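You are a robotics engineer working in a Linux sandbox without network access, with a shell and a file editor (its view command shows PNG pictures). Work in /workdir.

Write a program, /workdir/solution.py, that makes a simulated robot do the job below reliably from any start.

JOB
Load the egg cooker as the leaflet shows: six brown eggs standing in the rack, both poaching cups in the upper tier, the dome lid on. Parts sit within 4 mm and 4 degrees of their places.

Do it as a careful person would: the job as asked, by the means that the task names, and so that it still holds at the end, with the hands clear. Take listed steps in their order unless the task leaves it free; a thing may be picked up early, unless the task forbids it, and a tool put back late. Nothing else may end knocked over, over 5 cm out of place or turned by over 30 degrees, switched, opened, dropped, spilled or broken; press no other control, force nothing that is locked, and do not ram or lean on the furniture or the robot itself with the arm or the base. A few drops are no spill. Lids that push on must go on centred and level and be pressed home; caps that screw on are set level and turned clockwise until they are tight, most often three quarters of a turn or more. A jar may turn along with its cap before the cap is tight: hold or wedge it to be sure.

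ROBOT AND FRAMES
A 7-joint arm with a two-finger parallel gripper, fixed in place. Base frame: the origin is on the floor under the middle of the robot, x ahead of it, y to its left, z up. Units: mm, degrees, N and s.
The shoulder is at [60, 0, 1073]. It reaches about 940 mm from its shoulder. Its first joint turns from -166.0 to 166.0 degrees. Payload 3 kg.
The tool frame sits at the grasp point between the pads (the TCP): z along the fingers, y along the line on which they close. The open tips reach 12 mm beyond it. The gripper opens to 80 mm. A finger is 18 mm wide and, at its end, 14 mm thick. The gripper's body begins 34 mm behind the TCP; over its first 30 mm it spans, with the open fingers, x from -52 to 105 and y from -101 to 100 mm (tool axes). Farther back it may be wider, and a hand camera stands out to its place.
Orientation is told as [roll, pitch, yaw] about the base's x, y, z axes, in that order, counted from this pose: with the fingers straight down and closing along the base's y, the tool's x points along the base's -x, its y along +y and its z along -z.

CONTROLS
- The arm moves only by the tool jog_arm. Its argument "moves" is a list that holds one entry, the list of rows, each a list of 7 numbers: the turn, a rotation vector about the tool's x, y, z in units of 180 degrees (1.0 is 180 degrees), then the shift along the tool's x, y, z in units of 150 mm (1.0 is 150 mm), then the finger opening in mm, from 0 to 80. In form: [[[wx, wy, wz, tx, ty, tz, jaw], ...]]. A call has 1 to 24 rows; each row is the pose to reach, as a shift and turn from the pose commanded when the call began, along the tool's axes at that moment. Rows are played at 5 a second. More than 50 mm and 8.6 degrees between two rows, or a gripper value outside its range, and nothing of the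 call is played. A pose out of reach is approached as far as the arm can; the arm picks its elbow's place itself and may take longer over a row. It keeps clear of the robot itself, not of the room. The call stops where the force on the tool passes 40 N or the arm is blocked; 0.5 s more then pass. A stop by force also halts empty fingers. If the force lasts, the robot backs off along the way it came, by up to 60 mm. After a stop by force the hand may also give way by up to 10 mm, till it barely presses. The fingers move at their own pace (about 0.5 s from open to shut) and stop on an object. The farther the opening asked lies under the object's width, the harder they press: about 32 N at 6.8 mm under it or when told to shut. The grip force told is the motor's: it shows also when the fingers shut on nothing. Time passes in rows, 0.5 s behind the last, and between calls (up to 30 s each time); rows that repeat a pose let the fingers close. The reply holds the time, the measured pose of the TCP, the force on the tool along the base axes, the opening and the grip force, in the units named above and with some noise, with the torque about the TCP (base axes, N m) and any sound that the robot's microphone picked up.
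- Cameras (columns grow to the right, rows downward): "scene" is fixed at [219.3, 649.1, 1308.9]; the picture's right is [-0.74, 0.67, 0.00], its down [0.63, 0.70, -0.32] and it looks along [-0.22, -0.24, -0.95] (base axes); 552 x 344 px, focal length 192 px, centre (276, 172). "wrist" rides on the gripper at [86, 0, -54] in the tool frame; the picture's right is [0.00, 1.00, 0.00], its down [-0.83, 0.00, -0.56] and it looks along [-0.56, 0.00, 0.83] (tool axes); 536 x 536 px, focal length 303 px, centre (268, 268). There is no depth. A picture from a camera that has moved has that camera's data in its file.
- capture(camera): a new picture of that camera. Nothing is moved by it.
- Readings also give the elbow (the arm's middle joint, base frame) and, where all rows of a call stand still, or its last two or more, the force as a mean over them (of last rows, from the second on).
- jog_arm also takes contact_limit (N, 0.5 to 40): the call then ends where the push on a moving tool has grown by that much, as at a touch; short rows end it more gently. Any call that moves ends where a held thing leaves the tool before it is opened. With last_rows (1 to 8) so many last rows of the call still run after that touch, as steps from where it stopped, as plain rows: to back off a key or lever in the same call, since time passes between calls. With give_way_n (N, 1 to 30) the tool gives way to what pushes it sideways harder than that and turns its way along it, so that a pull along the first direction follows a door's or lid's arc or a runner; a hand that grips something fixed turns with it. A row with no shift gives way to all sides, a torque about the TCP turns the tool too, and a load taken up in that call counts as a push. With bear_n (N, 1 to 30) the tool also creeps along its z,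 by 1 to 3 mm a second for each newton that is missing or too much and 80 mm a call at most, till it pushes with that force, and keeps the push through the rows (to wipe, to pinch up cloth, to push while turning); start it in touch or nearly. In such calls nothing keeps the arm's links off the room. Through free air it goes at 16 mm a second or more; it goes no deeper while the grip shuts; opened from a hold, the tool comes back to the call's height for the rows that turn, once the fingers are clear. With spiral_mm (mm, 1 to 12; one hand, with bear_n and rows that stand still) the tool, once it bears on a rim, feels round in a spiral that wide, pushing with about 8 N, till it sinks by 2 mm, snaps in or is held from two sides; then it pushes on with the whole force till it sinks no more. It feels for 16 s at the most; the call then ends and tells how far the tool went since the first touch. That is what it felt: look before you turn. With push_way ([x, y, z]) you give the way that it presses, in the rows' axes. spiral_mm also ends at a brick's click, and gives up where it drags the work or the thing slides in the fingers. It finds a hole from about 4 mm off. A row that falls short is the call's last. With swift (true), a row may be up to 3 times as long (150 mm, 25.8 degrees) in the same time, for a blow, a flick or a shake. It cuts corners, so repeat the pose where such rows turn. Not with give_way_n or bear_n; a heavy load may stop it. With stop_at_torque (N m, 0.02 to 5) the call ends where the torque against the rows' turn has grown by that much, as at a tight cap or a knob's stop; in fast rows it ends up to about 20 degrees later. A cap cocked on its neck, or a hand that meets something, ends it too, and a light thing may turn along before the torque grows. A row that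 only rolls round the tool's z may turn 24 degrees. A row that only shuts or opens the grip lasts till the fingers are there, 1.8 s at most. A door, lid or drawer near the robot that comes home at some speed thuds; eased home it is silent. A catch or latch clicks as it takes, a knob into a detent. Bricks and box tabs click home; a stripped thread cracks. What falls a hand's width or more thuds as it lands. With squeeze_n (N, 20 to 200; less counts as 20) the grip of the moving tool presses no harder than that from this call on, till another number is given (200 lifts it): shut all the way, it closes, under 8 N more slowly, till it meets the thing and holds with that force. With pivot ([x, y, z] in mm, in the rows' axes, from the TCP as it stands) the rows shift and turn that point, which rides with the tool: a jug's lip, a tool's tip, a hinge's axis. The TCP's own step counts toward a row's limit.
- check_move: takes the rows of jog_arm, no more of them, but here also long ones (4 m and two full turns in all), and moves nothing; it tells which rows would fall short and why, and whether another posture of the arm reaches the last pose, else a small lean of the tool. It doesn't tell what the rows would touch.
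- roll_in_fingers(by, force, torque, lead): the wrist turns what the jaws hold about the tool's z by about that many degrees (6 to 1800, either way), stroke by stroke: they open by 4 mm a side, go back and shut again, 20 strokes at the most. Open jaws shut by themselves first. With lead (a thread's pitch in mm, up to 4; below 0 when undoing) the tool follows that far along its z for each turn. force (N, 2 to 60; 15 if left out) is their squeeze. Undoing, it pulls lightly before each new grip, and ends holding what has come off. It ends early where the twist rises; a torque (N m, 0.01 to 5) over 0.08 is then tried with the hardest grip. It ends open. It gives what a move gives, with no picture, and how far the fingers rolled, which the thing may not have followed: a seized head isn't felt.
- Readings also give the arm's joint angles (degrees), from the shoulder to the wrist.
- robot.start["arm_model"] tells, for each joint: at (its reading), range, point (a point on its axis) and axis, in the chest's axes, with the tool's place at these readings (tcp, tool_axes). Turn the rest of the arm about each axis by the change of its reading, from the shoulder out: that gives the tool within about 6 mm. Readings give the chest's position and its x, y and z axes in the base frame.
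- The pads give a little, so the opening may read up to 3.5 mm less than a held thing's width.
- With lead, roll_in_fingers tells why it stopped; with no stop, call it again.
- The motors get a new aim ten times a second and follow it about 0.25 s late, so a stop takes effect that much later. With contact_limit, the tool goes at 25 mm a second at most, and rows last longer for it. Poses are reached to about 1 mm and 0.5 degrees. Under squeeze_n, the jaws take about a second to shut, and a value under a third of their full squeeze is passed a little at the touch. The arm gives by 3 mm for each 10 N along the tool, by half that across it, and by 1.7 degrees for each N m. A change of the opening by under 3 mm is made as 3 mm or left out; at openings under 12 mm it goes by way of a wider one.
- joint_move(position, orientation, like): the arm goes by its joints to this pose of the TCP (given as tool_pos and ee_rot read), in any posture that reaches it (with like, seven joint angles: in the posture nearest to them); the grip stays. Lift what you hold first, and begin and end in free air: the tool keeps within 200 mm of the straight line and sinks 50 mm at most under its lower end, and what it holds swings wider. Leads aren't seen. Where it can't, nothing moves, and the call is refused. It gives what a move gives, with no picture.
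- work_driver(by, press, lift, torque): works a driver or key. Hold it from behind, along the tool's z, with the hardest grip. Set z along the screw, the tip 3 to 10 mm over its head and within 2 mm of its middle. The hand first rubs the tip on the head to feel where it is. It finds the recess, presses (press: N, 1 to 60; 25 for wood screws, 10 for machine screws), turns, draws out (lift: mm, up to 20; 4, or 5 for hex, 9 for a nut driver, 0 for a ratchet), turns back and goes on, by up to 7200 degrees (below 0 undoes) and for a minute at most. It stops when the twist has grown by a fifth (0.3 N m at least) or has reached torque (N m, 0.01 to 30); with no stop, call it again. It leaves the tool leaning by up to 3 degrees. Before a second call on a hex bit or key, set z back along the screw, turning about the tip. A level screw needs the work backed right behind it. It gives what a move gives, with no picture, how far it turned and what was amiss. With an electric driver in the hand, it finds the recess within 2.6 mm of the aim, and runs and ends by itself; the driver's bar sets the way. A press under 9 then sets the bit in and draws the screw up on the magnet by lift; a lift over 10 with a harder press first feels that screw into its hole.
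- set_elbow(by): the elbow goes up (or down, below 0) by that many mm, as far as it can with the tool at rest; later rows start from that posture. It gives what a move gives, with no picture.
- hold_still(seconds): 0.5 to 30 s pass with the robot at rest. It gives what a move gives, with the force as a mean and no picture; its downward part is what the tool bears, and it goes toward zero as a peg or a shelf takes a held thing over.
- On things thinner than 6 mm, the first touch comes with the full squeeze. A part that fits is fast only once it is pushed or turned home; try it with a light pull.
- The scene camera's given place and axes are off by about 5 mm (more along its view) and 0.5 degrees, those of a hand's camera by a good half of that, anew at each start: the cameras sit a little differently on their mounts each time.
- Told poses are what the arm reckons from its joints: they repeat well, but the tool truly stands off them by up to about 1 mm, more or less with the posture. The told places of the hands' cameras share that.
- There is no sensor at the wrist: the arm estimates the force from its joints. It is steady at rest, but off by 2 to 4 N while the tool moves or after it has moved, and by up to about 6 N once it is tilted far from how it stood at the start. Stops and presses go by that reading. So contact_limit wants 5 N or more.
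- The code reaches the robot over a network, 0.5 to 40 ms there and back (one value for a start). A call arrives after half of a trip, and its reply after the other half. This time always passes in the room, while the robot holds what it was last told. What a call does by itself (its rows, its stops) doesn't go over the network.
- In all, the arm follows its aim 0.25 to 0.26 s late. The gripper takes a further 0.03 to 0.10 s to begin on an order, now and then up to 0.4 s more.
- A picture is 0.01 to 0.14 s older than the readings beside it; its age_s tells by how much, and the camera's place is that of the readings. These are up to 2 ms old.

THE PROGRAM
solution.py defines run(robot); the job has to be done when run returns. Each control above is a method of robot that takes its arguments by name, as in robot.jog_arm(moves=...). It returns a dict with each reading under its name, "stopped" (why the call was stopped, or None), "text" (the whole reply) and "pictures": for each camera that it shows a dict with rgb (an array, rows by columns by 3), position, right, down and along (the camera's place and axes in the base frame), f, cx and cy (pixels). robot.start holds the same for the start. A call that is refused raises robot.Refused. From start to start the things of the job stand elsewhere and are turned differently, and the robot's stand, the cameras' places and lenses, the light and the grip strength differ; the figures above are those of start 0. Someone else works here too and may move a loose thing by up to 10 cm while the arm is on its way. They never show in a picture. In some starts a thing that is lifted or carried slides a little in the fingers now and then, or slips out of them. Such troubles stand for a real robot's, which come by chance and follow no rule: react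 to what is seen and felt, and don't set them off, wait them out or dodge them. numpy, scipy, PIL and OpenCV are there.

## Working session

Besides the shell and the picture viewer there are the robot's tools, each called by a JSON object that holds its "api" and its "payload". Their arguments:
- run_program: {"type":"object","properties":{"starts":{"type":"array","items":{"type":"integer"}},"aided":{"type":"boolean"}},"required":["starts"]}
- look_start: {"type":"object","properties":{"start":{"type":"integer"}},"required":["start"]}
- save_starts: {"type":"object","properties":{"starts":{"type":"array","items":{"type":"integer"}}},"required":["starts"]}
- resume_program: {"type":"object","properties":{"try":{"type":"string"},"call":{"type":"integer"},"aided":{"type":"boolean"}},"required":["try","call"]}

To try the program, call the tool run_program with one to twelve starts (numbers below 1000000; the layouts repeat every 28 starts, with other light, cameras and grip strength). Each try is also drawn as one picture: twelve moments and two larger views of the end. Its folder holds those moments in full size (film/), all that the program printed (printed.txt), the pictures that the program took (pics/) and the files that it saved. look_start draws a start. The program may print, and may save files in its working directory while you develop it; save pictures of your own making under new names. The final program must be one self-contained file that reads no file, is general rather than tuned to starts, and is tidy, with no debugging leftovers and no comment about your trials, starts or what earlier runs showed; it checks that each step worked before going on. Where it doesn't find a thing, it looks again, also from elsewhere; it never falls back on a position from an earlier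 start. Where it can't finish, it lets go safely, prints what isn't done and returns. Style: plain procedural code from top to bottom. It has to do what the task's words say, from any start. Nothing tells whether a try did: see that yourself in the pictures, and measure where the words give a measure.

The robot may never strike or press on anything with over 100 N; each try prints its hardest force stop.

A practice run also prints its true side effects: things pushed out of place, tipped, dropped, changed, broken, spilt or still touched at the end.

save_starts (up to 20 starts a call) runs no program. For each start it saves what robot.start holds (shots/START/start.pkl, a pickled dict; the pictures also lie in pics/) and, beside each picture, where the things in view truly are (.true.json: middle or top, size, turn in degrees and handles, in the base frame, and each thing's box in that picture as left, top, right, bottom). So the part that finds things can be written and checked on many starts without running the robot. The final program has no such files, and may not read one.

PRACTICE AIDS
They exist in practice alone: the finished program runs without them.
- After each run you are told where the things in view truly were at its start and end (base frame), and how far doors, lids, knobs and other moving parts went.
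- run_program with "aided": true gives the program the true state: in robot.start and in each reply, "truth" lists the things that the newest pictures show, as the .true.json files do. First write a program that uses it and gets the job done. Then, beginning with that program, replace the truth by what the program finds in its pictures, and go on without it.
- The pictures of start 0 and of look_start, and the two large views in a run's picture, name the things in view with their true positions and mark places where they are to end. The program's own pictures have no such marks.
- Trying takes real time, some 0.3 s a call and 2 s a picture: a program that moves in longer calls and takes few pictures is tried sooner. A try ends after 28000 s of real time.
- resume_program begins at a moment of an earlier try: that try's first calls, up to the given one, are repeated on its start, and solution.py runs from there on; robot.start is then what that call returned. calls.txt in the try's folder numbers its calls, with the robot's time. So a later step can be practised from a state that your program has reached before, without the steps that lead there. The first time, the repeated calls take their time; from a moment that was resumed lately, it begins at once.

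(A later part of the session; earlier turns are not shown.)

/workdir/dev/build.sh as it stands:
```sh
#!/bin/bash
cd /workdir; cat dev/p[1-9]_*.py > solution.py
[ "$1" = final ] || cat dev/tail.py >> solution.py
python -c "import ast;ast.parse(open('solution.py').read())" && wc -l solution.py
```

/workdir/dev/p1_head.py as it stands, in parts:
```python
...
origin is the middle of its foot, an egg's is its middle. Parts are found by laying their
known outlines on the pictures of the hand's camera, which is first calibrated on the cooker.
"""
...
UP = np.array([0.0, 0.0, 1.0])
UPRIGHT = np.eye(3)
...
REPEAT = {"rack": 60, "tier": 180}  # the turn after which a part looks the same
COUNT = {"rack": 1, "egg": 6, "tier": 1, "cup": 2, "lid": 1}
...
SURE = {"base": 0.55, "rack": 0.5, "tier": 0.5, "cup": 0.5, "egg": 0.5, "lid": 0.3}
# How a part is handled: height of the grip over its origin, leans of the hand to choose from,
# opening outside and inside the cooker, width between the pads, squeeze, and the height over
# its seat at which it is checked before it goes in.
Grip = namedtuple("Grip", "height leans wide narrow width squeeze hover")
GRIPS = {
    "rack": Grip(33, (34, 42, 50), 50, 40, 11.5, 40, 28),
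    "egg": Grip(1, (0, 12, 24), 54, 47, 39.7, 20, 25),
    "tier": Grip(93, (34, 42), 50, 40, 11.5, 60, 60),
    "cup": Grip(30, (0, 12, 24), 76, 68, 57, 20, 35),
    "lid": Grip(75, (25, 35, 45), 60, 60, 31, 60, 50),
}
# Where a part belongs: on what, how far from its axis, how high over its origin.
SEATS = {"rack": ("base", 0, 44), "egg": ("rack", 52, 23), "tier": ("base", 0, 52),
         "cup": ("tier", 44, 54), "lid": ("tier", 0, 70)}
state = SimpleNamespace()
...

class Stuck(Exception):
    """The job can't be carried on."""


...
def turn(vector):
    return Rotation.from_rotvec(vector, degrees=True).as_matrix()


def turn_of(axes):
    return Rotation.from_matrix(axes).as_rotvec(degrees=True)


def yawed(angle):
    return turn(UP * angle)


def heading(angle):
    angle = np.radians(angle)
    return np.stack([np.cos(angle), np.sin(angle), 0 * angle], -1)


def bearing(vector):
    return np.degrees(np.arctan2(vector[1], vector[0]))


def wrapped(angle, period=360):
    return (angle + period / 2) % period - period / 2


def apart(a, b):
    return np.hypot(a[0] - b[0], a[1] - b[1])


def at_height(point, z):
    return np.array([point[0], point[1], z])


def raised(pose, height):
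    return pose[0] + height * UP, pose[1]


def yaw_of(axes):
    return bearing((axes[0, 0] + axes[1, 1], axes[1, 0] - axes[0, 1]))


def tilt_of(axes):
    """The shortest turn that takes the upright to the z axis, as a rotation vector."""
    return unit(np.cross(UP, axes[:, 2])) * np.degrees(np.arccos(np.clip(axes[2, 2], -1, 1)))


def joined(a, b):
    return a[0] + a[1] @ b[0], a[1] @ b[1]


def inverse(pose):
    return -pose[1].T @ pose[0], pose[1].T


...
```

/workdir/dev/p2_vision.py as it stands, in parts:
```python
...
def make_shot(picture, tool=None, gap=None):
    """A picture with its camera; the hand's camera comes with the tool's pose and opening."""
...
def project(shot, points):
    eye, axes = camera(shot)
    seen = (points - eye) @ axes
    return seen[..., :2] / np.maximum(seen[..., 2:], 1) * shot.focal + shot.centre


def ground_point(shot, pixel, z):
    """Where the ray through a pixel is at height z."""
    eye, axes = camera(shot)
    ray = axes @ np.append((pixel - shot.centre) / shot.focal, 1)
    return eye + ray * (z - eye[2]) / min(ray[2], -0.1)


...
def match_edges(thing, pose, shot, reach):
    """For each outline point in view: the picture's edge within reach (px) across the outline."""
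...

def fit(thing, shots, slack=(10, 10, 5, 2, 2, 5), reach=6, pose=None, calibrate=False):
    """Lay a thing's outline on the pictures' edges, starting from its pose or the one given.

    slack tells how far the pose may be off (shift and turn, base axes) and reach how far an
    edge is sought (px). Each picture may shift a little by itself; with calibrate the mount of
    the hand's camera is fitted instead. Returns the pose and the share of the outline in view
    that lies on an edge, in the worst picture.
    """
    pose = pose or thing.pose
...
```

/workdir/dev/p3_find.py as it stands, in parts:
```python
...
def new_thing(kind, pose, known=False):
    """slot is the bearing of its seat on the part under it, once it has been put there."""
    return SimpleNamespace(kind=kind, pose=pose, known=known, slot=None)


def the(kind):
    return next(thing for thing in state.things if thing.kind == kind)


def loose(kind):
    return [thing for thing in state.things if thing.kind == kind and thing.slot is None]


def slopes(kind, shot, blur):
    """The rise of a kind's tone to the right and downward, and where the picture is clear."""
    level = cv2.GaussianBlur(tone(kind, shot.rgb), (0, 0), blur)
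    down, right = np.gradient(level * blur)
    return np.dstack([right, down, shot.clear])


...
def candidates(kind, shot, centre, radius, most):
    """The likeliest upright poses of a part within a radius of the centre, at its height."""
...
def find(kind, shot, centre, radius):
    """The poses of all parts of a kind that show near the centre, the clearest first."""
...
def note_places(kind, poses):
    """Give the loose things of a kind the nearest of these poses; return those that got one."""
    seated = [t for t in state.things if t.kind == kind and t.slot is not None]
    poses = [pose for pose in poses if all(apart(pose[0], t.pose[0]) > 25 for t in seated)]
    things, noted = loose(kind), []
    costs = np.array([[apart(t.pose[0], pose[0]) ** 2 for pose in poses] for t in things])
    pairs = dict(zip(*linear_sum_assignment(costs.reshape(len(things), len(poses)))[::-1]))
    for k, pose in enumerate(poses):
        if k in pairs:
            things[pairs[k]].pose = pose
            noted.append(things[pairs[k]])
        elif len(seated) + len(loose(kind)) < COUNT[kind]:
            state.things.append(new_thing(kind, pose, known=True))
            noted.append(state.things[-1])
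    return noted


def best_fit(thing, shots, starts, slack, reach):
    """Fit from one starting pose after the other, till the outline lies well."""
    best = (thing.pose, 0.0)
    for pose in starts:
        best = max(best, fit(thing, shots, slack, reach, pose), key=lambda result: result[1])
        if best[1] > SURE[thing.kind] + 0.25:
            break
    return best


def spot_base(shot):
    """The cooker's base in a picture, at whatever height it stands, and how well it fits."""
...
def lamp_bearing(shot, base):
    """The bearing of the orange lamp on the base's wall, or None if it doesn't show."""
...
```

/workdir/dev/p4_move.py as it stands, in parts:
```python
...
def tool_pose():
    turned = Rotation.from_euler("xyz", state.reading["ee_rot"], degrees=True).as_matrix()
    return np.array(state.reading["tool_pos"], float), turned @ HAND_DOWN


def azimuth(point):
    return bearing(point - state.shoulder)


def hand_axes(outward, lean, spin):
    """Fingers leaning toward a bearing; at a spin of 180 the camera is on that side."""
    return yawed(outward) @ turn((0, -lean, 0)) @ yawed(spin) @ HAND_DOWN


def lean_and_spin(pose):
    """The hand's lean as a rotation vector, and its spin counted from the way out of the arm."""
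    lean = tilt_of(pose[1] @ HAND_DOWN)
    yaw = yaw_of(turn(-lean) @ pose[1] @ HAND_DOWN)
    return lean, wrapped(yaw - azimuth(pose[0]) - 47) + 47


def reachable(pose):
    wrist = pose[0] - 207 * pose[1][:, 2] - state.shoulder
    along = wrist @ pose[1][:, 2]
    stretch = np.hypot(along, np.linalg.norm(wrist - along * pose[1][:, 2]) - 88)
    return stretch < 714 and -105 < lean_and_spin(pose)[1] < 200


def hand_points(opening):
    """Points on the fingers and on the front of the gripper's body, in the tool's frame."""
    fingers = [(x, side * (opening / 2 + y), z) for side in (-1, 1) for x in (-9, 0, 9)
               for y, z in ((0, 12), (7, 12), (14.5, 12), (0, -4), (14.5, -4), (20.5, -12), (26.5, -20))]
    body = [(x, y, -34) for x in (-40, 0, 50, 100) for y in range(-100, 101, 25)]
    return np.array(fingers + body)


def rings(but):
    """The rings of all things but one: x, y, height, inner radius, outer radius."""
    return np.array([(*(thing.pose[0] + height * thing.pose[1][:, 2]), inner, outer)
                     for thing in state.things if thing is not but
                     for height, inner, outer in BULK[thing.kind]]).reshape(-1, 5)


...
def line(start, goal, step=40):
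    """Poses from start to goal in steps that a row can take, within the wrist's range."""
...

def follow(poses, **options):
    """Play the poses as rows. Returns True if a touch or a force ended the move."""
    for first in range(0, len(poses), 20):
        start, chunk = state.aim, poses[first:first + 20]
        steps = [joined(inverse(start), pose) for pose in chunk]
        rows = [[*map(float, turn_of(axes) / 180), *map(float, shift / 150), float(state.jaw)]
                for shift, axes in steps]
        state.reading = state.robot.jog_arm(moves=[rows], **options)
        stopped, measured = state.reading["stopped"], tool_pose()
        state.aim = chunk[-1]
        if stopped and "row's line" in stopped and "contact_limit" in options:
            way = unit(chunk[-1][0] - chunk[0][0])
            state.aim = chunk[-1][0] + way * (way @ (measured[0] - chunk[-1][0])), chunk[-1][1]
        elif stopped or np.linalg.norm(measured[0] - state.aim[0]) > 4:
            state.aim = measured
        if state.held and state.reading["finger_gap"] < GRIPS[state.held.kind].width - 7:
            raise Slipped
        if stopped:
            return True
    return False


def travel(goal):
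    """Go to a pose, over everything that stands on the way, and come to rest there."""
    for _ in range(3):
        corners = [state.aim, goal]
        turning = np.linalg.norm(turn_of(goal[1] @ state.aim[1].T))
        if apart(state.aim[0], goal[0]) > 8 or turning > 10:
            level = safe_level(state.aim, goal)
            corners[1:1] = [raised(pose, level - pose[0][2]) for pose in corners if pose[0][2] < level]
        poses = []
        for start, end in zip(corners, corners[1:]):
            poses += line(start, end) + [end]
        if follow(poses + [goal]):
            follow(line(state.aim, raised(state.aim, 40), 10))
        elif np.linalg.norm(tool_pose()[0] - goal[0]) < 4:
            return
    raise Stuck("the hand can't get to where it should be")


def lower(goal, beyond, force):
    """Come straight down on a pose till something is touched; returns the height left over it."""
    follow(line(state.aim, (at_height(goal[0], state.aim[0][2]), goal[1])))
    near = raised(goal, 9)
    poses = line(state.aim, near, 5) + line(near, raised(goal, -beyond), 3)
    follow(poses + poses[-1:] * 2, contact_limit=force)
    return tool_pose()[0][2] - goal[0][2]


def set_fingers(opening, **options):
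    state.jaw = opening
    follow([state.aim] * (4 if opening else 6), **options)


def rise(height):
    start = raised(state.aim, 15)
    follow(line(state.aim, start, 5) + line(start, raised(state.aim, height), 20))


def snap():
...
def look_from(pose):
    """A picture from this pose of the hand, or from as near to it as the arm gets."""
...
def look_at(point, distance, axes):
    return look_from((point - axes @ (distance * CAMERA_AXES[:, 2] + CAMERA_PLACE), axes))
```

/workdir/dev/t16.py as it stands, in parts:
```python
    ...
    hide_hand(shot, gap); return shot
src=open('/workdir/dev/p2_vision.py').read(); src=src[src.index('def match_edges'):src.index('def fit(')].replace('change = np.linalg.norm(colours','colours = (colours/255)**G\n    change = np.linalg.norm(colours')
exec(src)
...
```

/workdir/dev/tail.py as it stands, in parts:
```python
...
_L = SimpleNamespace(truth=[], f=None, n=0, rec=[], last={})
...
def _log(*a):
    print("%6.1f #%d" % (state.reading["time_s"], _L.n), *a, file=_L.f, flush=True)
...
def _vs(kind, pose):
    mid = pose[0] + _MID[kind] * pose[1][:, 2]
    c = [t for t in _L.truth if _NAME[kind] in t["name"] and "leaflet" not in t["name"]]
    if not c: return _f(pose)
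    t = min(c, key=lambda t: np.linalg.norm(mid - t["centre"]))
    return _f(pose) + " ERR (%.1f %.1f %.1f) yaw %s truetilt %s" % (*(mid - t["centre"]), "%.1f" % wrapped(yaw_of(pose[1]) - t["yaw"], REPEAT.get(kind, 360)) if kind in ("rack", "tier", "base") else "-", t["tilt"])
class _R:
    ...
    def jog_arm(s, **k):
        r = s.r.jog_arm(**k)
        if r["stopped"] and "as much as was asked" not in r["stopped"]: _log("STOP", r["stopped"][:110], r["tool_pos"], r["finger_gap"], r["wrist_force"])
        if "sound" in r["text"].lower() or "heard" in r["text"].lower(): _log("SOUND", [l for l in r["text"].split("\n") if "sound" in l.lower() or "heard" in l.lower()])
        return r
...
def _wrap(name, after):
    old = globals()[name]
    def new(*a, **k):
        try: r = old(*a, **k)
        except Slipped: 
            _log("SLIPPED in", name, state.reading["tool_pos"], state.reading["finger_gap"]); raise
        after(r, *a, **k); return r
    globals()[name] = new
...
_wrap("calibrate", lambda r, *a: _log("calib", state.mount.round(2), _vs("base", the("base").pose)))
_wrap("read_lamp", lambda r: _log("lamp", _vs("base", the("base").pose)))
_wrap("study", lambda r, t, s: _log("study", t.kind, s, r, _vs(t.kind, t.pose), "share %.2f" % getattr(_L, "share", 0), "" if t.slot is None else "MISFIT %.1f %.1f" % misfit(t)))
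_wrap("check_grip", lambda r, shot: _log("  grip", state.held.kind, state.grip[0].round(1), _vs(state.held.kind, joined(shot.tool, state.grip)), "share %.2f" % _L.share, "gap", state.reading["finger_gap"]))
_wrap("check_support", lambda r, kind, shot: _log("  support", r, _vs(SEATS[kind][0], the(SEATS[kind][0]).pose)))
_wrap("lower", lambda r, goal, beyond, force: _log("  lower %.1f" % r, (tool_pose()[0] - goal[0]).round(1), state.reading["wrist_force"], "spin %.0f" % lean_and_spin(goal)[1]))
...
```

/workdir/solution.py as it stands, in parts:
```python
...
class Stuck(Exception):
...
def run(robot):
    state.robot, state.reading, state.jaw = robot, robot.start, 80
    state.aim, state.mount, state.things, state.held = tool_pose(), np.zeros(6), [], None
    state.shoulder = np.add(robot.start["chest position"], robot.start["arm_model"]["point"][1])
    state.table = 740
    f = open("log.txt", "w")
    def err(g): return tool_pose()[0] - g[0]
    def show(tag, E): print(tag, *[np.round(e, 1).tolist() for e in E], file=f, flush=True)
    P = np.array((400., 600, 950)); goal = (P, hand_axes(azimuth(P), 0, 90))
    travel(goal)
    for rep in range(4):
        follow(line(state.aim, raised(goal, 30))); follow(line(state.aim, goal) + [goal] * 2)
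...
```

```bash
cd /workdir && python - <<'EOF'
s=open('dev/p2_vision.py').read()
a=s.index('def fit(')
s=s[:a]+'''def fit(thing, shots, slack=(10, 10, 5, 2, 2, 5), reach=6, pose=None, frame=UPRIGHT, calibrate=False):
    """Lay a thing's outline on the pictures' edges, starting from its pose or the one given.

    slack tells how far the pose may be off (shift and turn, in the frame's axes) and reach how
    far an edge is sought (px). With calibrate the mount of the hand's camera is fitted too.
    Returns the pose and the share of the outline in view that lies on an edge, in the worst picture.
    """
    pose = pose or thing.pose
    slack = np.r_[slack, 0.3, (4, 4, 8, 0.5, 0.5, 0.5) if calibrate else ()]
    slack[5] = slack[5] if thing.kind in REPEAT else 0.01
    change = np.zeros(len(slack))

    def changed(values):
        if calibrate:
            state.mount = values[7:].copy()
        return pose[0] + frame @ values[:3], turn(frame @ values[3:6]) @ pose[1]

    def misses(values):
        point, axes = changed(values)
        return [((project(m.shot, point + m.points @ axes.T) - m.edges) * m.across).sum(1) + values[6]
                for m in matches]

    for width in (reach, reach, reach * 0.6, 3, 2, 2):
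        matches = [match_edges(thing, changed(change), shot, max(width, 2)) for shot in shots]
        if sum(len(m.points) for m in matches) < 15:
            return pose, 0.0
        for _ in range(2):
            weight = 0.4 / np.hypot(max(width / 5, 0.4), np.concatenate(misses(change)))
            change = least_squares(lambda v: np.r_[np.concatenate(misses(v)) * weight, v / slack],
                                   change, x_scale=slack, max_nfev=3).x
    shares = [(np.abs(miss) < 1).sum() / max(m.shown, 25) for m, miss in zip(matches, misses(change))]
    return changed(change), min(shares)


'''
open('dev/p2_vision.py','w').write(s)

s=open('dev/p3_find.py').read()
s=s.replace('''def best_fit(thing, shots, starts, slack, reach):''','''def best_fit(thing, shots, starts, slack, reach, frame=UPRIGHT):''')
s=s.replace('''fit(thing, shots, slack, reach, pose), key=''','''fit(thing, shots, slack, reach, pose, frame), key=''')
s=s.replace('''def slopes(kind''','''def seated(kind):
    return [thing for thing in state.things if thing.kind == kind and thing.slot is not None]


def slopes(kind''')
s=s.replace('''    seated = [t for t in state.things if t.kind == kind and t.slot is not None]
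    poses = [pose for pose in poses if all(apart(pose[0], t.pose[0]) > 25 for t in seated)]
''','''    poses = [pose for pose in poses if all(apart(pose[0], t.pose[0]) > 25 for t in seated(kind))]
''').replace('elif len(seated) + len(loose(kind))','elif len(seated(kind)) + len(loose(kind))')
open('dev/p3_find.py','w').write(s)

s=open('dev/p4_move.py').read()
a=s.index('def follow('); b=s.index('def travel(')
s=s[:a]+'''def follow(poses, **options):
    """Play the poses as rows. Returns True if a touch or a force ended the move.

    Rows count from the pose last commanded, which isn't told: state.aim reckons it, and is drawn
    a little toward the measured pose after each call.
    """
    for first in range(0, len(poses), 20):
        chunk = poses[first:first + 20]
        steps = [joined(inverse(state.aim), pose) for pose in chunk]
        rows = [[*map(float, turn_of(axes) / 180), *map(float, shift / 150), float(state.jaw)]
                for shift, axes in steps]
        state.reading = state.robot.jog_arm(moves=[rows], **options)
        stopped = state.reading["stopped"]
        shift, axes = joined(inverse(chunk[-1]), tool_pose())
        trust = 1 if stopped or np.linalg.norm(shift) > 3 else 0.3
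        state.aim = joined(chunk[-1], (trust * shift, turn(trust * turn_of(axes))))
        if state.held and state.reading["finger_gap"] < GRIPS[state.held.kind].width - 7:
            raise Slipped
        if stopped:
            return True
    return False


'''+s[b:]
a=s.index('def lower('); b=s.index('def set_fingers(')
s=s[:a]+'''def lower(goal, beyond, force):
    """Come straight down on a pose till something is touched; returns the height left over it.

    The arm lands a little differently each time, so the last bit starts from a well centred stop.
    """
    near, top = raised(goal, 5), (at_height(goal[0], state.aim[0][2]), goal[1])
    for _ in range(5):
        follow(line(state.aim, top))
        if follow(line(top, near, 5) + [near], contact_limit=force):
            return tool_pose()[0][2] - goal[0][2]
        if apart(tool_pose()[0], goal[0]) < 0.45:
            break
        top = raised(goal, 14)
    end = raised(goal, -beyond)
    follow(line(near, end, 2.5) + [end, end], contact_limit=force)
    return tool_pose()[0][2] - goal[0][2]


'''+s[b:]
open('dev/p4_move.py','w').write(s)

s=open('dev/p1_head.py').read()
a=s.index('# How a part is handled'); b=s.index('# Where a part belongs')
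s=s[:a]+'''# How a part is handled: height of the grip over its origin, leans of the hand to choose from,
# opening outside and inside the cooker, width between the pads, squeeze, how far short of its
# seat and how high over it the cooker is checked, and the height from which it is lowered.
Grip = namedtuple("Grip", "height leans wide narrow width squeeze outlook hover")
GRIPS = {
    "rack": Grip(33, (34, 42, 50), 50, 40, 11.5, 40, (0, 28), 28),
    "egg": Grip(1, (0, 12, 24), 54, 47, 39.7, 20, (0, 70), 25),
    "tier": Grip(93, (34, 42), 50, 40, 11.5, 60, (110, 60), 60),
    "cup": Grip(30, (0, 12, 24), 76, 68, 57, 20, (0, 70), 35),
    "lid": Grip(75, (25, 35, 45), 60, 60, 31, 60, (0, 50), 50),
}
'''+s[b:]
s=s.replace('''class Stuck(''','''class Moved(Exception):
    """The cooker is not where it was."""


class Stuck(''')
open('dev/p1_head.py','w').write(s)
EOF
cat > dev/p5_job.py <<'EOF'
# ---------------------------------------------------------------- looking round

def find_base():
    """Find the cooker's base in the first pictures, or else by looking round, and look at it."""
    pictures = state.robot.start["pictures"]
    shots = [make_shot(pictures["scene"]),
             make_shot(pictures["wrist"], tool_pose(), state.reading["finger_gap"])]
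    home = state.aim[0]
    state.table = home[2] - 200
    for swing, spin in ((0, 180), (-20, 180), (-20, 90), (0, 0), (-45, 180), (15, 180)):
        pose, share = max((spot_base(shot) for shot in shots), key=lambda result: result[1])
        if share > SURE["base"]:
            state.table = pose[0][2]
            shot = look_at(pose[0], 400, hand_axes(azimuth(pose[0]), 34, 180))
            pose, share = spot_base(shot)
            if share > SURE["base"]:
                state.things.append(new_thing("base", pose, known=True))
                state.table = pose[0][2]
                return shot
        point = state.shoulder + yawed(swing) @ (home - state.shoulder)
        shots = [look_from((point, hand_axes(azimuth(point), 34, spin)))]
    raise Stuck("the cooker's base was not found")


def calibrate(far):
    """Fit the mount of the hand's camera and the base's place to views from all round."""
    base = the("base")
    for _ in range(3):
        over = base.pose[0] + 135 * UP
        shots = [look_from((over, hand_axes(azimuth(over), lean, spin)))
                 for lean, spin in ((30, 180), (0, 180), (0, 90), (0, 0), (0, -90))]
        slack = (10, 10, 10, 0.01, 0.01, 0.01)
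        rough, _ = fit(base, [far] + shots, slack, 25, calibrate=True)
        pose, share = fit(base, [far] + shots, slack, 25, rough, calibrate=True)
        if share > SURE["base"]:
            base.pose, state.table = pose, pose[0][2]
            return
        state.mount = np.zeros(6)
        far = look_at(base.pose[0], 400, hand_axes(azimuth(base.pose[0]), 34, 180))
        base.pose = spot_base(far)[0] or base.pose
    raise Stuck("the views of the base don't agree")


def resting_height(kind):
    """About the height of a part's origin while it waits on a board, an egg in its holder."""
    return state.table + (43 if kind == "egg" else 8)


def survey(kinds):
    """Look over the table on both sides of the cooker till all loose parts of these kinds show."""
    base = the("base").pose[0]
    found = {kind: [] for kind in kinds}
    for swing, lean, spin in ((20, 34, 180), (-24, 34, 180), (0, 34, 180), (20, 10, 90), (-24, 10, 90),
                              (-24, 0, -90), (20, 0, -90), (0, 0, 0), (0, 0, 180)):
        point = at_height(state.shoulder + yawed(swing) @ (base - state.shoulder), state.table + 290)
        shot = look_from((point - 30 * heading(azimuth(point)), hand_axes(azimuth(point), lean, spin)))
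        middle = ground_point(shot, shot.centre - (0, 40), state.table)
        for kind in kinds:
            placed = [thing.pose for thing in seated(kind)]
            for pose in find(kind, shot, at_height(middle, resting_height(kind)), 300):
                if all(apart(pose[0], other[0]) > 30 for other in found[kind] + placed):
                    found[kind].append(pose)
        kinds = [kind for kind in kinds if len(found[kind] + seated(kind)) < COUNT[kind]]
        if not kinds:
            break
    for kind, poses in found.items():
        noted = note_places(kind, poses)
        state.things = [t for t in state.things if t.kind != kind or t.slot is not None
                        or any(t is other for other in noted)]


def shift_cooker(pose):
    """Give the base a new pose; what sits in it goes along."""
    shift = joined(pose, inverse(the("base").pose))
    for thing in state.things:
        if thing.kind == "base" or thing.slot is not None:
            thing.pose = joined(shift, thing.pose)


def still_there(kind, shot):
    """Measure the base or a part that sits in it; False if it doesn't show where it was."""
    thing = the(kind)
    pose, share = fit(thing, [shot], (3, 3, 0.02, 0.01, 0.01, 1), 6)
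    if share > SURE[kind]:
        thing.pose = pose
    return share > SURE[kind]


def read_lamp():
    """Take the base's yaw from the lamp on its wall; the rack and the tier are lined up with it."""
    point = the("base").pose[0]
    front = azimuth(point) + 180
    sides = [front + swing for swing in (0, 45, -45, 90, -90)]
    for _ in range(6):
        side = sides.pop(0)
        shot = look_at(point + 30 * UP, 250, hand_axes(side + 180, 25, 0))
        if fit(the("base"), [shot], (0.5, 0.5, 0.02, 0.01, 0.01, 1), 3)[1] < SURE["base"] - 0.2:
            return False
        lamp = lamp_bearing(shot, point)
        if lamp is not None and (abs(wrapped(lamp - side)) < 12 or abs(wrapped(lamp - front)) > 90):
            shift_cooker((point, yawed(lamp + 90)))
            return True
        sides.insert(0 if lamp is not None else len(sides), front if lamp is None else lamp)
    return False


def find_cooker_again():
    """Find the cooker's place and yaw after it was moved."""
    base = the("base")
    centre = base.pose[0]
    for lean, spin in ((34, 180), (10, 90), (0, 0), (34, 180)):
        shot = look_at(centre, 420, hand_axes(azimuth(centre), lean, spin))
        for point, _ in candidates("base", shot, centre, 160, 3):
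            shift_cooker((point, base.pose[1]))
            if still_there("base", shot):
                shots = [look_at(point + 60 * UP, 260, hand_axes(azimuth(point), 34, 180)),
                         look_at(point + 60 * UP, 260, hand_axes(azimuth(point), 0, 0))]
                pose, share = fit(base, shots, (5, 5, 0.02, 0.01, 0.01, 1), 8)
                shift_cooker(pose)
                if share > SURE["base"] and read_lamp():
                    return
    raise Stuck("the cooker was not found again")


# ---------------------------------------------------------------- choosing grips

def seat(kind, slot):
    support, offset, height = SEATS[kind]
    point, yaw = the(support).pose[0], yaw_of(the(support).pose[1])
    return point + offset * heading(yaw + slot) + height * UP, yawed(yaw)


def misfit(thing):
    """How far a thing is from its seat: mm and degrees."""
    point, axes = seat(thing.kind, thing.slot)
    angle = np.linalg.norm(tilt_of(thing.pose[1]))
    if thing.kind in REPEAT:
        angle = np.hypot(angle, wrapped(yaw_of(thing.pose[1]) - yaw_of(axes), REPEAT[thing.kind]))
    return np.linalg.norm(thing.pose[0] - point), angle


def crowding(tool, opening, near):
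    """A cost that grows quickly as the hand in this pose comes close to the rings."""
    points = tool[0] + hand_points(opening) @ tool[1].T
    radius = np.linalg.norm(points[:, None, :2] - near[:, :2], axis=-1)
    aside = np.maximum(radius - near[:, 4], near[:, 3] - radius)
    room = np.maximum(aside, points[:, None, 2] - near[:, 2]).min(1)
    return np.exp(-np.maximum(room, -15) / 2.5).sum()


def best_tool(options, thing, opening):
    """The index of the reachable pose that keeps clearest of other things and suits the arm."""
    near, costs = rings(thing), []
    for tool in options:
        lean, spin = lean_and_spin(tool)
        size = np.linalg.norm(lean)
        awkward = abs(wrapped(bearing(lean) + 90 - azimuth(tool[0]))) * size / 34 + size * 3
        cost = crowding(tool, opening, near) + 0.02 * awkward + 0.001 * abs(spin - 45)
        costs.append(cost if reachable(tool) and reachable(raised(tool, 50)) else np.inf)
    if min(costs) == np.inf:
        raise Stuck(f"the arm can't reach there with the {thing.kind}")
    return int(np.argmin(costs))


def opening_for(thing):
    grip = GRIPS[thing.kind]
    return grip.narrow if apart(thing.pose[0], the("base").pose[0]) < 90 else grip.wide


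def grip_point(thing, slot):
    """An egg that goes between two others is held higher, to keep the fingers over the rim."""
    height = GRIPS[thing.kind].height
    if thing.kind == "egg":
        height += 4.5 * ({(slot - 60) % 360, (slot + 60) % 360} <= {t.slot for t in seated("egg")})
    return thing.pose[0] + height * thing.pose[1][:, 2]


def grasp_pose(thing, slot, hold):
    tilt = tilt_of(thing.pose[1])
    return grip_point(thing, slot), turn(tilt) @ hand_axes(*hold, 180)


def choose_hold(thing, slot):
    """The bearing and the lean of the hand with which to take a thing."""
    holds = [(outward, lean) for lean in GRIPS[thing.kind].leans for outward in range(0, 360, 5)]
    options = [grasp_pose(thing, slot, hold) for hold in holds]
    return holds[best_tool(options, thing, opening_for(thing))]


# ---------------------------------------------------------------- taking and putting

def pick_out(thing, shot):
    """Bring a thing's pose up to date from one picture; False if it doesn't show there."""
    if thing.slot is not None:
        pose, share = fit(thing, [shot], (3, 3, 2, 3, 3, 3), 10)
        if share > SURE[thing.kind]:
            thing.pose = pose
        return True
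    noted = note_places(thing.kind, find(thing.kind, shot, thing.pose[0], 140))
    return any(thing is other for other in noted)


def study(thing, slot):
    """Measure a thing from several sides and stay over it. Returns the hold, or None if it's gone."""
    for _ in range(3):
        state.jaw = opening_for(thing)
        point, axes = grasp_pose(thing, slot, choose_hold(thing, slot))
        spin = lean_and_spin((point, axes))[1]
        sides = [(point + 100 * UP, axes @ yawed(90 if spin > 45 else -90))]
        if thing.kind == "egg" and thing.slot is not None:  # its lean is hard to see
            sides = [(point + 55 * UP, hand_axes(azimuth(point), 0, other))
                     for other in ((-90, 0, 90, 180) if spin > 45 else (180, 90, 0, -90))]
        shots = [look_from(pose) for pose in sides]
        if not pick_out(thing, shots[0]):
            return None
        if apart(thing.pose[0], point) > 40:
            continue
        hold = choose_hold(thing, slot)
        shots.append(look_from(raised(grasp_pose(thing, slot, hold), 50)))
        starts = [raised(thing.pose, height) for height in (0, -7, 7)]
        pose, share = best_fit(thing, shots, starts, (8, 8, 8, 4, 4, 5), 12)
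        if share > SURE[thing.kind]:
            thing.pose = pose
            return hold
    return None


def take(thing, slot, hold):
    grip, grasp = GRIPS[thing.kind], grasp_pose(thing, slot, hold)
    if lower(grasp, 0, 8) > 3:
        raise Slipped
    set_fingers(0, squeeze_n=grip.squeeze)
    if abs(state.reading["finger_gap"] - grip.width) > 4:
        raise Slipped
    state.held, state.taken_at = thing, tool_pose()
    point, axes = joined(inverse(tool_pose()), thing.pose)
    off_centre = joined(inverse(tool_pose()), (grip_point(thing, slot), UPRIGHT))[0][1]
    state.grip = point - (0, off_centre, 0), axes
    thing.slot = None
    rise(40)


def check_grip(shot):
    """Measure how the part sits in the fingers; it may have slid or swung between the pads."""
    thing, tool = state.held, shot.tool
    starts = [joined(tool, joined((np.zeros(3), turn((0, swing, 0))), state.grip))
              for swing in (0, 7, -7, 14, -14)]
    starts = [raised(pose, -drop) for pose in starts for drop in (0, 5)]
    slack = (3, 3, 3, 3, 3, 3)
    if thing.kind == "egg":  # one picture doesn't tell its lean toward the camera
        starts, slack = starts[:2], (0.05, 1, 3, 2, 0.03, 1)
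    pose, share = best_fit(thing, [shot], starts, slack, 12, yawed(bearing(tool[1][:, 1]) - 90))
    if share > SURE[thing.kind]:
        state.grip = joined(inverse(tool), pose)


def let_go(opening):
    state.held = None
    set_fingers(opening)
    rise(50)


def put(thing, slot):
    """Set the held part on its seat and let go."""
    grip, support = GRIPS[thing.kind], SEATS[thing.kind][0]

    def tool_for(angle):
        point, axes = seat(thing.kind, slot)
        return joined((point, axes @ yawed(angle)), inverse(state.grip))

    angles = range(0, 360, REPEAT.get(thing.kind, 3))
    angle = angles[best_tool([tool_for(a) for a in angles], thing, grip.narrow)]
    point, axes = raised(tool_for(angle), grip.outlook[1])
    back = heading(bearing(axes[:, 1]) + 90)
    if not any(still_there(support, look_from((point + (grip.outlook[0] + more) * back, axes)))
               for more in (0, -40, 40)):
        raise Moved
    for _ in range(6):
        goal = tool_for(angle)
        shot = look_from(raised(goal, grip.hover))
        check_grip(shot)
        still_there(support, shot)
        change = joined(inverse(goal), tool_for(angle))
        if np.linalg.norm(change[0]) > 3 or np.linalg.norm(turn_of(change[1])) > 3:
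            continue
        if lower(tool_for(angle), 7, 6) < 3:
            break
    else:
        raise Moved
    seat_firmly(thing)
    thing.pose, thing.slot = joined(tool_pose(), state.grip), slot
    let_go(grip.narrow)


def seat_firmly(thing):
    pass


def put_back():
    """Set the held part down where it was taken."""
    thing = state.held
    travel(raised(state.taken_at, 40))
    lower(state.taken_at, 7, 6)
    thing.pose = joined(tool_pose(), state.grip)
    let_go(opening_for(thing))


def install(kind, slot):
    """Bring a part of this kind to its seat, and see that it sits there."""
    thing, puts = None, 0
    for _ in range(12):
        if thing is None:
            if not loose(kind):
                survey([kind])
            if not loose(kind):
                raise Stuck(f"no {kind} was found")
            thing = min(loose(kind), key=lambda t: apart(t.pose[0], the("base").pose[0]))
        hold = study(thing, slot)
        if hold is None:
            thing.slot, thing = None, None
            survey([kind])
            continue
        if thing.slot is not None and max(misfit(thing)) < min(2 + 0.25 * puts, 3.5):
            return
        opening = opening_for(thing)
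        try:
            try:
                take(thing, slot, hold)
                put(thing, slot)
                puts += 1
            except Moved:
                put_back()
                find_cooker_again()
        except Slipped:
            thing.slot = None
            let_go(opening)
    raise Stuck(f"the {kind} could not be seated")


def run(robot):
    state.robot, state.reading, state.jaw = robot, robot.start, 80
    state.aim, state.mount, state.things, state.held = tool_pose(), np.zeros(6), [], None
    state.shoulder = np.add(robot.start["chest position"], robot.start["arm_model"]["point"][1])
    steps = [("rack", 0), *(("egg", slot) for slot in range(0, 360, 60)),
             ("tier", 0), ("cup", 0), ("cup", 180), ("lid", 0)]
    try:
        calibrate(find_base())
        survey(list(COUNT))
        if not read_lamp():
            find_cooker_again()
        while steps:
            install(*steps[0])
            steps.pop(0)
        print("The egg cooker is loaded.")
    except (Stuck, robot.Refused) as trouble:
        print(f"Stopped: {trouble}. Not done: {', '.join(kind for kind, _ in steps)}.")
    rise(80)
EOF
python - <<'EOF'
s=open('/workdir/dev/tail.py').read()
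s=s.replace('''_wrap("check_support", lambda r, kind, shot: _log("  support", r, _vs(SEATS[kind][0], the(SEATS[kind][0]).pose)))''','''def _ft(r, *a, **k): _L.fshare = r[1]
_wrap("fit", _ft)
_wrap("still_there", lambda r, kind, shot: _log("  support", kind, r, _vs(kind, the(kind).pose), "share %.2f" % _L.fshare))
_wrap("put_back", lambda r: _log("PUTBACK"))
_wrap("find_cooker_again", lambda r: _log("REFOUND", _vs("base", the("base").pose)))''')
s=s.replace('_log("lamp", _vs("base", the("base").pose))','_log("lamp", r, _vs("base", the("base").pose), "share %.2f" % _L.fshare)')
s=s.replace('''        r = s.r.jog_arm(**k)
''','''        r = s.r.jog_arm(**k)
        t = r.get("truth", []); _L.now = t["things"] if isinstance(t, dict) else t
''')
open('/workdir/dev/tail.py','w').write(s)
EOF
cat > dev/exp_egg.py <<'EOF'

_X = SimpleNamespace(press=0, off=np.zeros(3), on=False)
def _tt():
    c = [t for t in _L.now if "brown" in t["name"]]
    t = min(c, key=lambda t: apart(t["centre"], state.aim[0])); return t["tilt"]
def seat_firmly(thing):
    if thing.kind != "egg": return
    a = tool_pose()[0]; t0 = _tt()
    if _X.press:
        follow([raised(state.aim, -_X.press)] * 3)
    _X.info = "contact %d pressed %d" % (t0, _tt()), (tool_pose()[0] - a).round(1), state.reading["wrist_force"]
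_seat = seat
def seat(kind, slot):
    p = _seat(kind, slot); return p[0] + _X.off, p[1]
_install = install
def install(kind, slot):
    _install(kind, slot)
    if kind != "egg": return
    thing = seated("egg")[0]
    for k in range(24):
        hold = choose_hold(thing, slot)
        _X.press = (0, 2.5, 4)[k % 3]
        t0 = _tt()
        take(thing, slot, hold); t1 = _tt()
        d = (0, 0), (1, 0), (0, 1), (0, 0), (-1, 0), (0, -1), (1.5, 0), (0, 1.5)
        _X.off = state.aim[1] @ np.r_[d[k // 3], 0] * (1, 1, 0)
        put(thing, slot); _X.off = np.zeros(3)
        study(thing, slot)
        _log("EXP press", _X.press, "off", d[k // 3], "before", t0, "lifted", t1, *_X.info, "after", _tt(), "est", (np.degrees(thing.pose[1][:, 2]) @ state.aim[1])[:2].round(1), "%.1f" % misfit(thing)[1])
    raise Stuck("exp")
EOF
dev/build.sh; cat dev/exp_egg.py >> solution.py
```

```text
1062 solution.py
```

{"api": "run_program", "payload": {"starts": [3], "aided": true}}

```text
start 3: the program ran to its end; ended at 1389 s after 760 calls; force stops 0; side effects: none; picture: runs/014_start3/film.png
truly, at the start (base frame, mm): egg cooker base middle [378.0, 590.0, 770.0], turned -44.0 degrees; egg rack middle [297.0, 855.0, 773.0], turned -34.0 degrees; brown egg middle [95.0, 747.0, 783.0], turned -47.0 degrees; brown egg middle [138.0, 702.0, 783.0], turned -47.0 degrees; brown egg middle [181.0, 657.0, 783.0], turned -47.0 degrees; brown egg middle [140.0, 790.0, 783.0], turned -47.0 degrees; brown egg middle [183.0, 745.0, 783.0], turned -47.0 degrees; brown egg middle [226.0, 700.0, 783.0], turned -47.0 degrees; upper tier middle [508.0, 357.0, 801.0], turned -19.0 degrees; poaching cup middle [618.0, 237.0, 762.0], turned -39.0 degrees; poaching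 cup middle [680.0, 315.0, 762.0], turned -39.0 degrees; dome lid middle [638.0, 519.0, 789.0], turned -39.0 degrees; pink egg holder middle [161.0, 723.0, 756.0], turned -46.0 degrees
truly, at the end (base frame, mm): egg cooker base middle [378.0, 591.0, 770.0], turned -44.0 degrees; egg rack middle [378.0, 592.0, 809.0], turned -32.0 degrees; brown egg middle [95.0, 747.0, 783.0], turned -47.0 degrees; brown egg middle [138.0, 702.0, 783.0], turned -47.0 degrees; brown egg middle [181.0, 658.0, 783.0], turned -47.0 degrees; brown egg middle [139.0, 790.0, 783.0], turned -47.0 degrees; brown egg middle [182.0, 745.0, 783.0], turned -47.0 degrees; brown egg middle [424.0, 616.0, 807.0], turned -14.0 degrees; upper tier middle [508.0, 357.0, 801.0], turned -19.0 degrees; poaching cup middle [618.0, 237.0, 762.0], turned -39.0 degrees; poaching cup middle [680.0, 315.0, 762.0], turned -39.0 degrees; dome lid middle [638.0, 519.0, 789.0], turned -39.0 degrees; grey cutting board middle [233.0, 792.0, 744.0], turned -46.0 degrees; pink egg holder middle [160.0, 724.0, 756.0], turned -46.0 degrees; black cutting board middle [617.0, 404.0, 744.0], turned -39.0 degrees; egg cooker leaflet middle [649.0, 871.0, 873.0], turned -44.0 degrees
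Stopped: exp. Not done: egg, egg, egg, egg, egg, egg, tier, cup, cup, lid.
```

```bash
cd /workdir && cat runs/014_start3/printed.txt; head -22 runs/014_start3/log.txt | cut -c1-180; grep -E "EXP|STOP|SLIP" runs/014_start3/log.txt | cut -c1-200
```

```text
Stopped: exp. Not done: egg, egg, egg, egg, egg, egg, tier, cup, cup, lid.
  27.8 #6 calib [-0.4  -0.86  0.34  0.15 -0.28  0.14] [378.0 590.7 739.7] yaw -0.0 tilt(0.0 0.0) ERR (0.0 0.7 -0.3) yaw 44.0 truetilt 0
  50.3 #8 survey ['rack', 'egg', 'tier', 'cup', 'lid'] [('rack', [296.0, 855.0, 748.0]), ('egg', [139.0, 790.0, 783.0]), ('egg', [138.0, 702.0, 783.0]), ('egg', [181.0, 658.0, 783.
  62.8 #10 lamp True [378.0 590.7 739.7] yaw -44.4 tilt(-0.0 -0.0) ERR (0.0 0.7 -0.3) yaw -0.4 truetilt 0 share 0.88
  73.5 #12 study rack 0 (75, 42) [297.2 855.1 748.1] yaw 26.1 tilt(0.0 -0.1) ERR (0.3 0.0 0.6) yaw 0.1 truetilt 0 share 0.99 
  78.7 #12   lower 0.5 [0.  0.6 0.5] [1.9, -0.2, 2.0] spin 180
  85.4 #13   support base True [378.3 590.6 739.7] yaw -44.4 tilt(-0.0 0.0) ERR (0.3 0.6 -0.3) yaw -0.4 truetilt 0 share 1.00
  86.7 #14   grip rack [-21.7   0.   23.8] [378.9 590.5 812.7] yaw 15.7 tilt(0.2 0.4) ERR (-0.1 -0.4 0.2) yaw -0.3 truetilt 1 share 0.84 gap 11.6
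  86.7 #14   support base True [378.3 590.6 739.7] yaw -44.4 tilt(-0.0 0.0) ERR (0.3 0.6 -0.3) yaw -0.4 truetilt 0 share 1.00
  90.8 #14   lower 0.7 [0.9 0.2 0.7] [2.0, 0.6, 1.9] spin 183
 103.3 #16 study rack 0 (60, 34) [378.7 591.1 784.3] yaw 15.7 tilt(-0.1 -0.0) ERR (-0.3 0.1 0.8) yaw -0.3 truetilt 0 share 0.75 MISFIT 0.9 0.1
 116.7 #18 study egg 0 (355, 0) [226.0 700.4 782.8] yaw -0.0 tilt(1.2 2.4) ERR (-0.0 0.4 -0.2) yaw - truetilt 2 share 1.00 
 121.8 #18   lower -0.0 [ 0.1  0.  -0. ] [0.5, 0.1, 0.7] spin 98
 133.5 #19   support rack True [378.8 591.0 784.3] yaw 15.7 tilt(-0.1 -0.0) ERR (-0.2 -0.1 0.8) yaw -0.3 truetilt 0 share 0.94
 135.0 #20   grip egg [ 0.2 -0.2  0.8] [429.2 604.7 832.0] yaw -158.5 tilt(0.0 0.3) ERR (-0.8 -0.3 -0.0) yaw - truetilt 2 share 0.84 gap 39.2
 135.0 #20   support rack True [378.8 590.8 784.3] yaw 15.7 tilt(-0.1 -0.0) ERR (-0.2 -0.2 0.8) yaw -0.3 truetilt 0 share 0.89
 141.0 #20   lower -0.6 [ 0.2  0.1 -0.6] [1.2, 0.3, 1.4] spin -42
 178.0 #25 study egg 0 (15, 0) [429.8 605.2 806.6] yaw -158.4 tilt(0.6 -0.0) ERR (-0.2 0.2 -0.4) yaw - truetilt 1 share 0.96 MISFIT 1.2 0.6
 185.1 #25   lower 0.1 [-0.4 -0.1  0.1] [1.9, -0.2, 1.7] spin 136
 190.0 #26   support rack True [379.8 591.1 784.3] yaw 15.7 tilt(-0.1 -0.0) ERR (-0.2 0.1 0.8) yaw -0.3 truetilt 0 share 0.98
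 191.5 #27   grip egg [0.5 0.1 1.2] [429.9 605.4 832.4] yaw -158.4 tilt(-0.1 0.6) ERR (-0.1 0.4 -0.6) yaw - truetilt 1 share 1.00 gap 39.2
 191.5 #27   support rack True [379.9 591.1 784.3] yaw 15.7 tilt(-0.1 -0.0) ERR (-0.2 0.0 0.8) yaw -0.3 truetilt 0 share 0.96
 202.9 #27   lower -1.1 [-0.1  0.  -1.1] [0.7, -0.9, 2.4] spin 137
 233.0 #32 EXP press 0 off (0, 0) before 1 lifted 1 contact 1 pressed 1 [0. 0. 0.] [0.7, -0.9, 2.4] after 1 est [ 0.6 -0.5] 0.5
 280.8 #39 EXP press 2.5 off (0, 0) before 1 lifted 1 contact 1 pressed 1 [ 0.   0.  -0.1] [0.7, -1.0, 5.3] after 1 est [ 0.3 -0.1] 0.7
 335.8 #46 EXP press 4 off (0, 0) before 1 lifted 1 contact 0 pressed 1 [ 0.   0.  -0.1] [1.4, -3.7, 7.0] after 1 est [-0.3 -0.3] 0.4
 382.6 #53 EXP press 0 off (1, 0) before 1 lifted 0 contact 1 pressed 1 [0. 0. 0.] [1.4, 1.3, 2.6] after 1 est [0.3 0.5] 1.2
 433.6 #60 EXP press 2.5 off (1, 0) before 1 lifted 1 contact 1 pressed 1 [ 0.1  0.2 -0.1] [0.9, -0.8, 5.8] after 1 est [-0.2  0. ] 0.4
 491.1 #67 EXP press 4 off (1, 0) before 1 lifted 1 contact 0 pressed 0 [ 0.3  0.3 -0.1] [0.4, -2.2, 7.7] after 1 est [-0.1 -0.3] 0.1
 541.8 #74 EXP press 0 off (0, 1) before 1 lifted 1 contact 1 pressed 1 [0. 0. 0.] [1.4, 0.7, 1.0] after 3 est [0.3 0.4] 1.8
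 588.0 #81 EXP press 2.5 off (0, 1) before 3 lifted 2 contact 1 pressed 1 [-0.2 -0.9 -1.9] [2.9, 0.7, 1.5] after 1 est [-0.1 -0.3] 0.3
 642.5 #88 EXP press 4 off (0, 1) before 1 lifted 1 contact 3 pressed 3 [ 0.1  0.1 -0.2] [4.5, -2.1, 8.7] after 3 est [0.1 1. ] 2.8
 682.2 #95 EXP press 0 off (0, 0) before 3 lifted 3 contact 1 pressed 1 [0. 0. 0.] [2.1, 0.9, 3.2] after 1 est [0.4 0.1] 0.8
 730.8 #102 EXP press 2.5 off (0, 0) before 1 lifted 1 contact 3 pressed 3 [ 0.   0.1 -0.2] [2.0, -2.5, 6.0] after 3 est [ 0.1 -0.5] 2.9
 790.5 #109 EXP press 4 off (0, 0) before 3 lifted 3 contact 0 pressed 1 [ 0.2  0.1 -0.3] [-0.5, -3.6, 8.9] after 0 est [-0.6 -0.2] 1.1
 836.4 #116 EXP press 0 off (-1, 0) before 0 lifted 0 contact 4 pressed 4 [0. 0. 0.] [1.0, 0.5, 1.4] after 4 est [0.2 1.6] 4.4
 887.4 #123 EXP press 2.5 off (-1, 0) before 4 lifted 4 contact 1 pressed 1 [ 0.   0.  -0.1] [0.6, -0.8, 6.6] after 2 est [ 1.4 -0. ] 2.6
 950.6 #130 EXP press 4 off (-1, 0) before 2 lifted 2 contact 0 pressed 1 [ 0.2 -0.3 -0.1] [2.5, 1.1, 9.3] after 1 est [0.6 1.5] 0.7
 992.2 #137 EXP press 0 off (0, -1) before 1 lifted 1 contact 1 pressed 1 [0. 0. 0.] [1.1, 0.3, 2.5] after 1 est [-0.1 -0.2] 1.0
1045.7 #144 EXP press 2.5 off (0, -1) before 1 lifted 1 contact 0 pressed 0 [ 0.1  0.  -0.2] [2.2, -1.4, 6.1] after 0 est [0.  1.4] 0.7
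1095.0 #151 EXP press 4 off (0, -1) before 0 lifted 5 contact 4 pressed 4 [ 0.2  0.4 -0.2] [1.6, -2.1, 8.7] after 3 est [-0.3  1.3] 3.9
1140.7 #158 EXP press 0 off (1.5, 0) before 3 lifted 6 contact 2 pressed 2 [0. 0. 0.] [0.7, -0.1, 2.7] after 1 est [0.6 1. ] 1.9
1189.4 #165 EXP press 2.5 off (1.5, 0) before 1 lifted 2 contact 0 pressed 0 [ 0.2  0.1 -0.2] [2.2, -1.9, 5.0] after 0 est [0.3 1. ] 0.4
1237.4 #172 EXP press 4 off (1.5, 0) before 0 lifted 1 contact 1 pressed 1 [ 0.2  0.3 -0.1] [0.6, -2.0, 9.3] after 1 est [-0.4 -0.3] 0.8
1288.5 #179 EXP press 0 off (0, 1.5) before 1 lifted 1 contact 1 pressed 1 [0. 0. 0.] [2.9, -0.1, 2.6] after 1 est [0.4 1. ] 1.5
1339.0 #186 EXP press 2.5 off (0, 1.5) before 1 lifted 1 contact 1 pressed 1 [-0.2  0.1 -0.1] [3.0, -2.0, 5.3] after 1 est [0.1 0.3] 0.9
1386.4 #193 EXP press 4 off (0, 1.5) before 1 lifted 1 contact 1 pressed 1 [ 0.2  0.3 -0.2] [-0.4, -2.0, 10.9] after 1 est [0.7 1.1] 0.5
```

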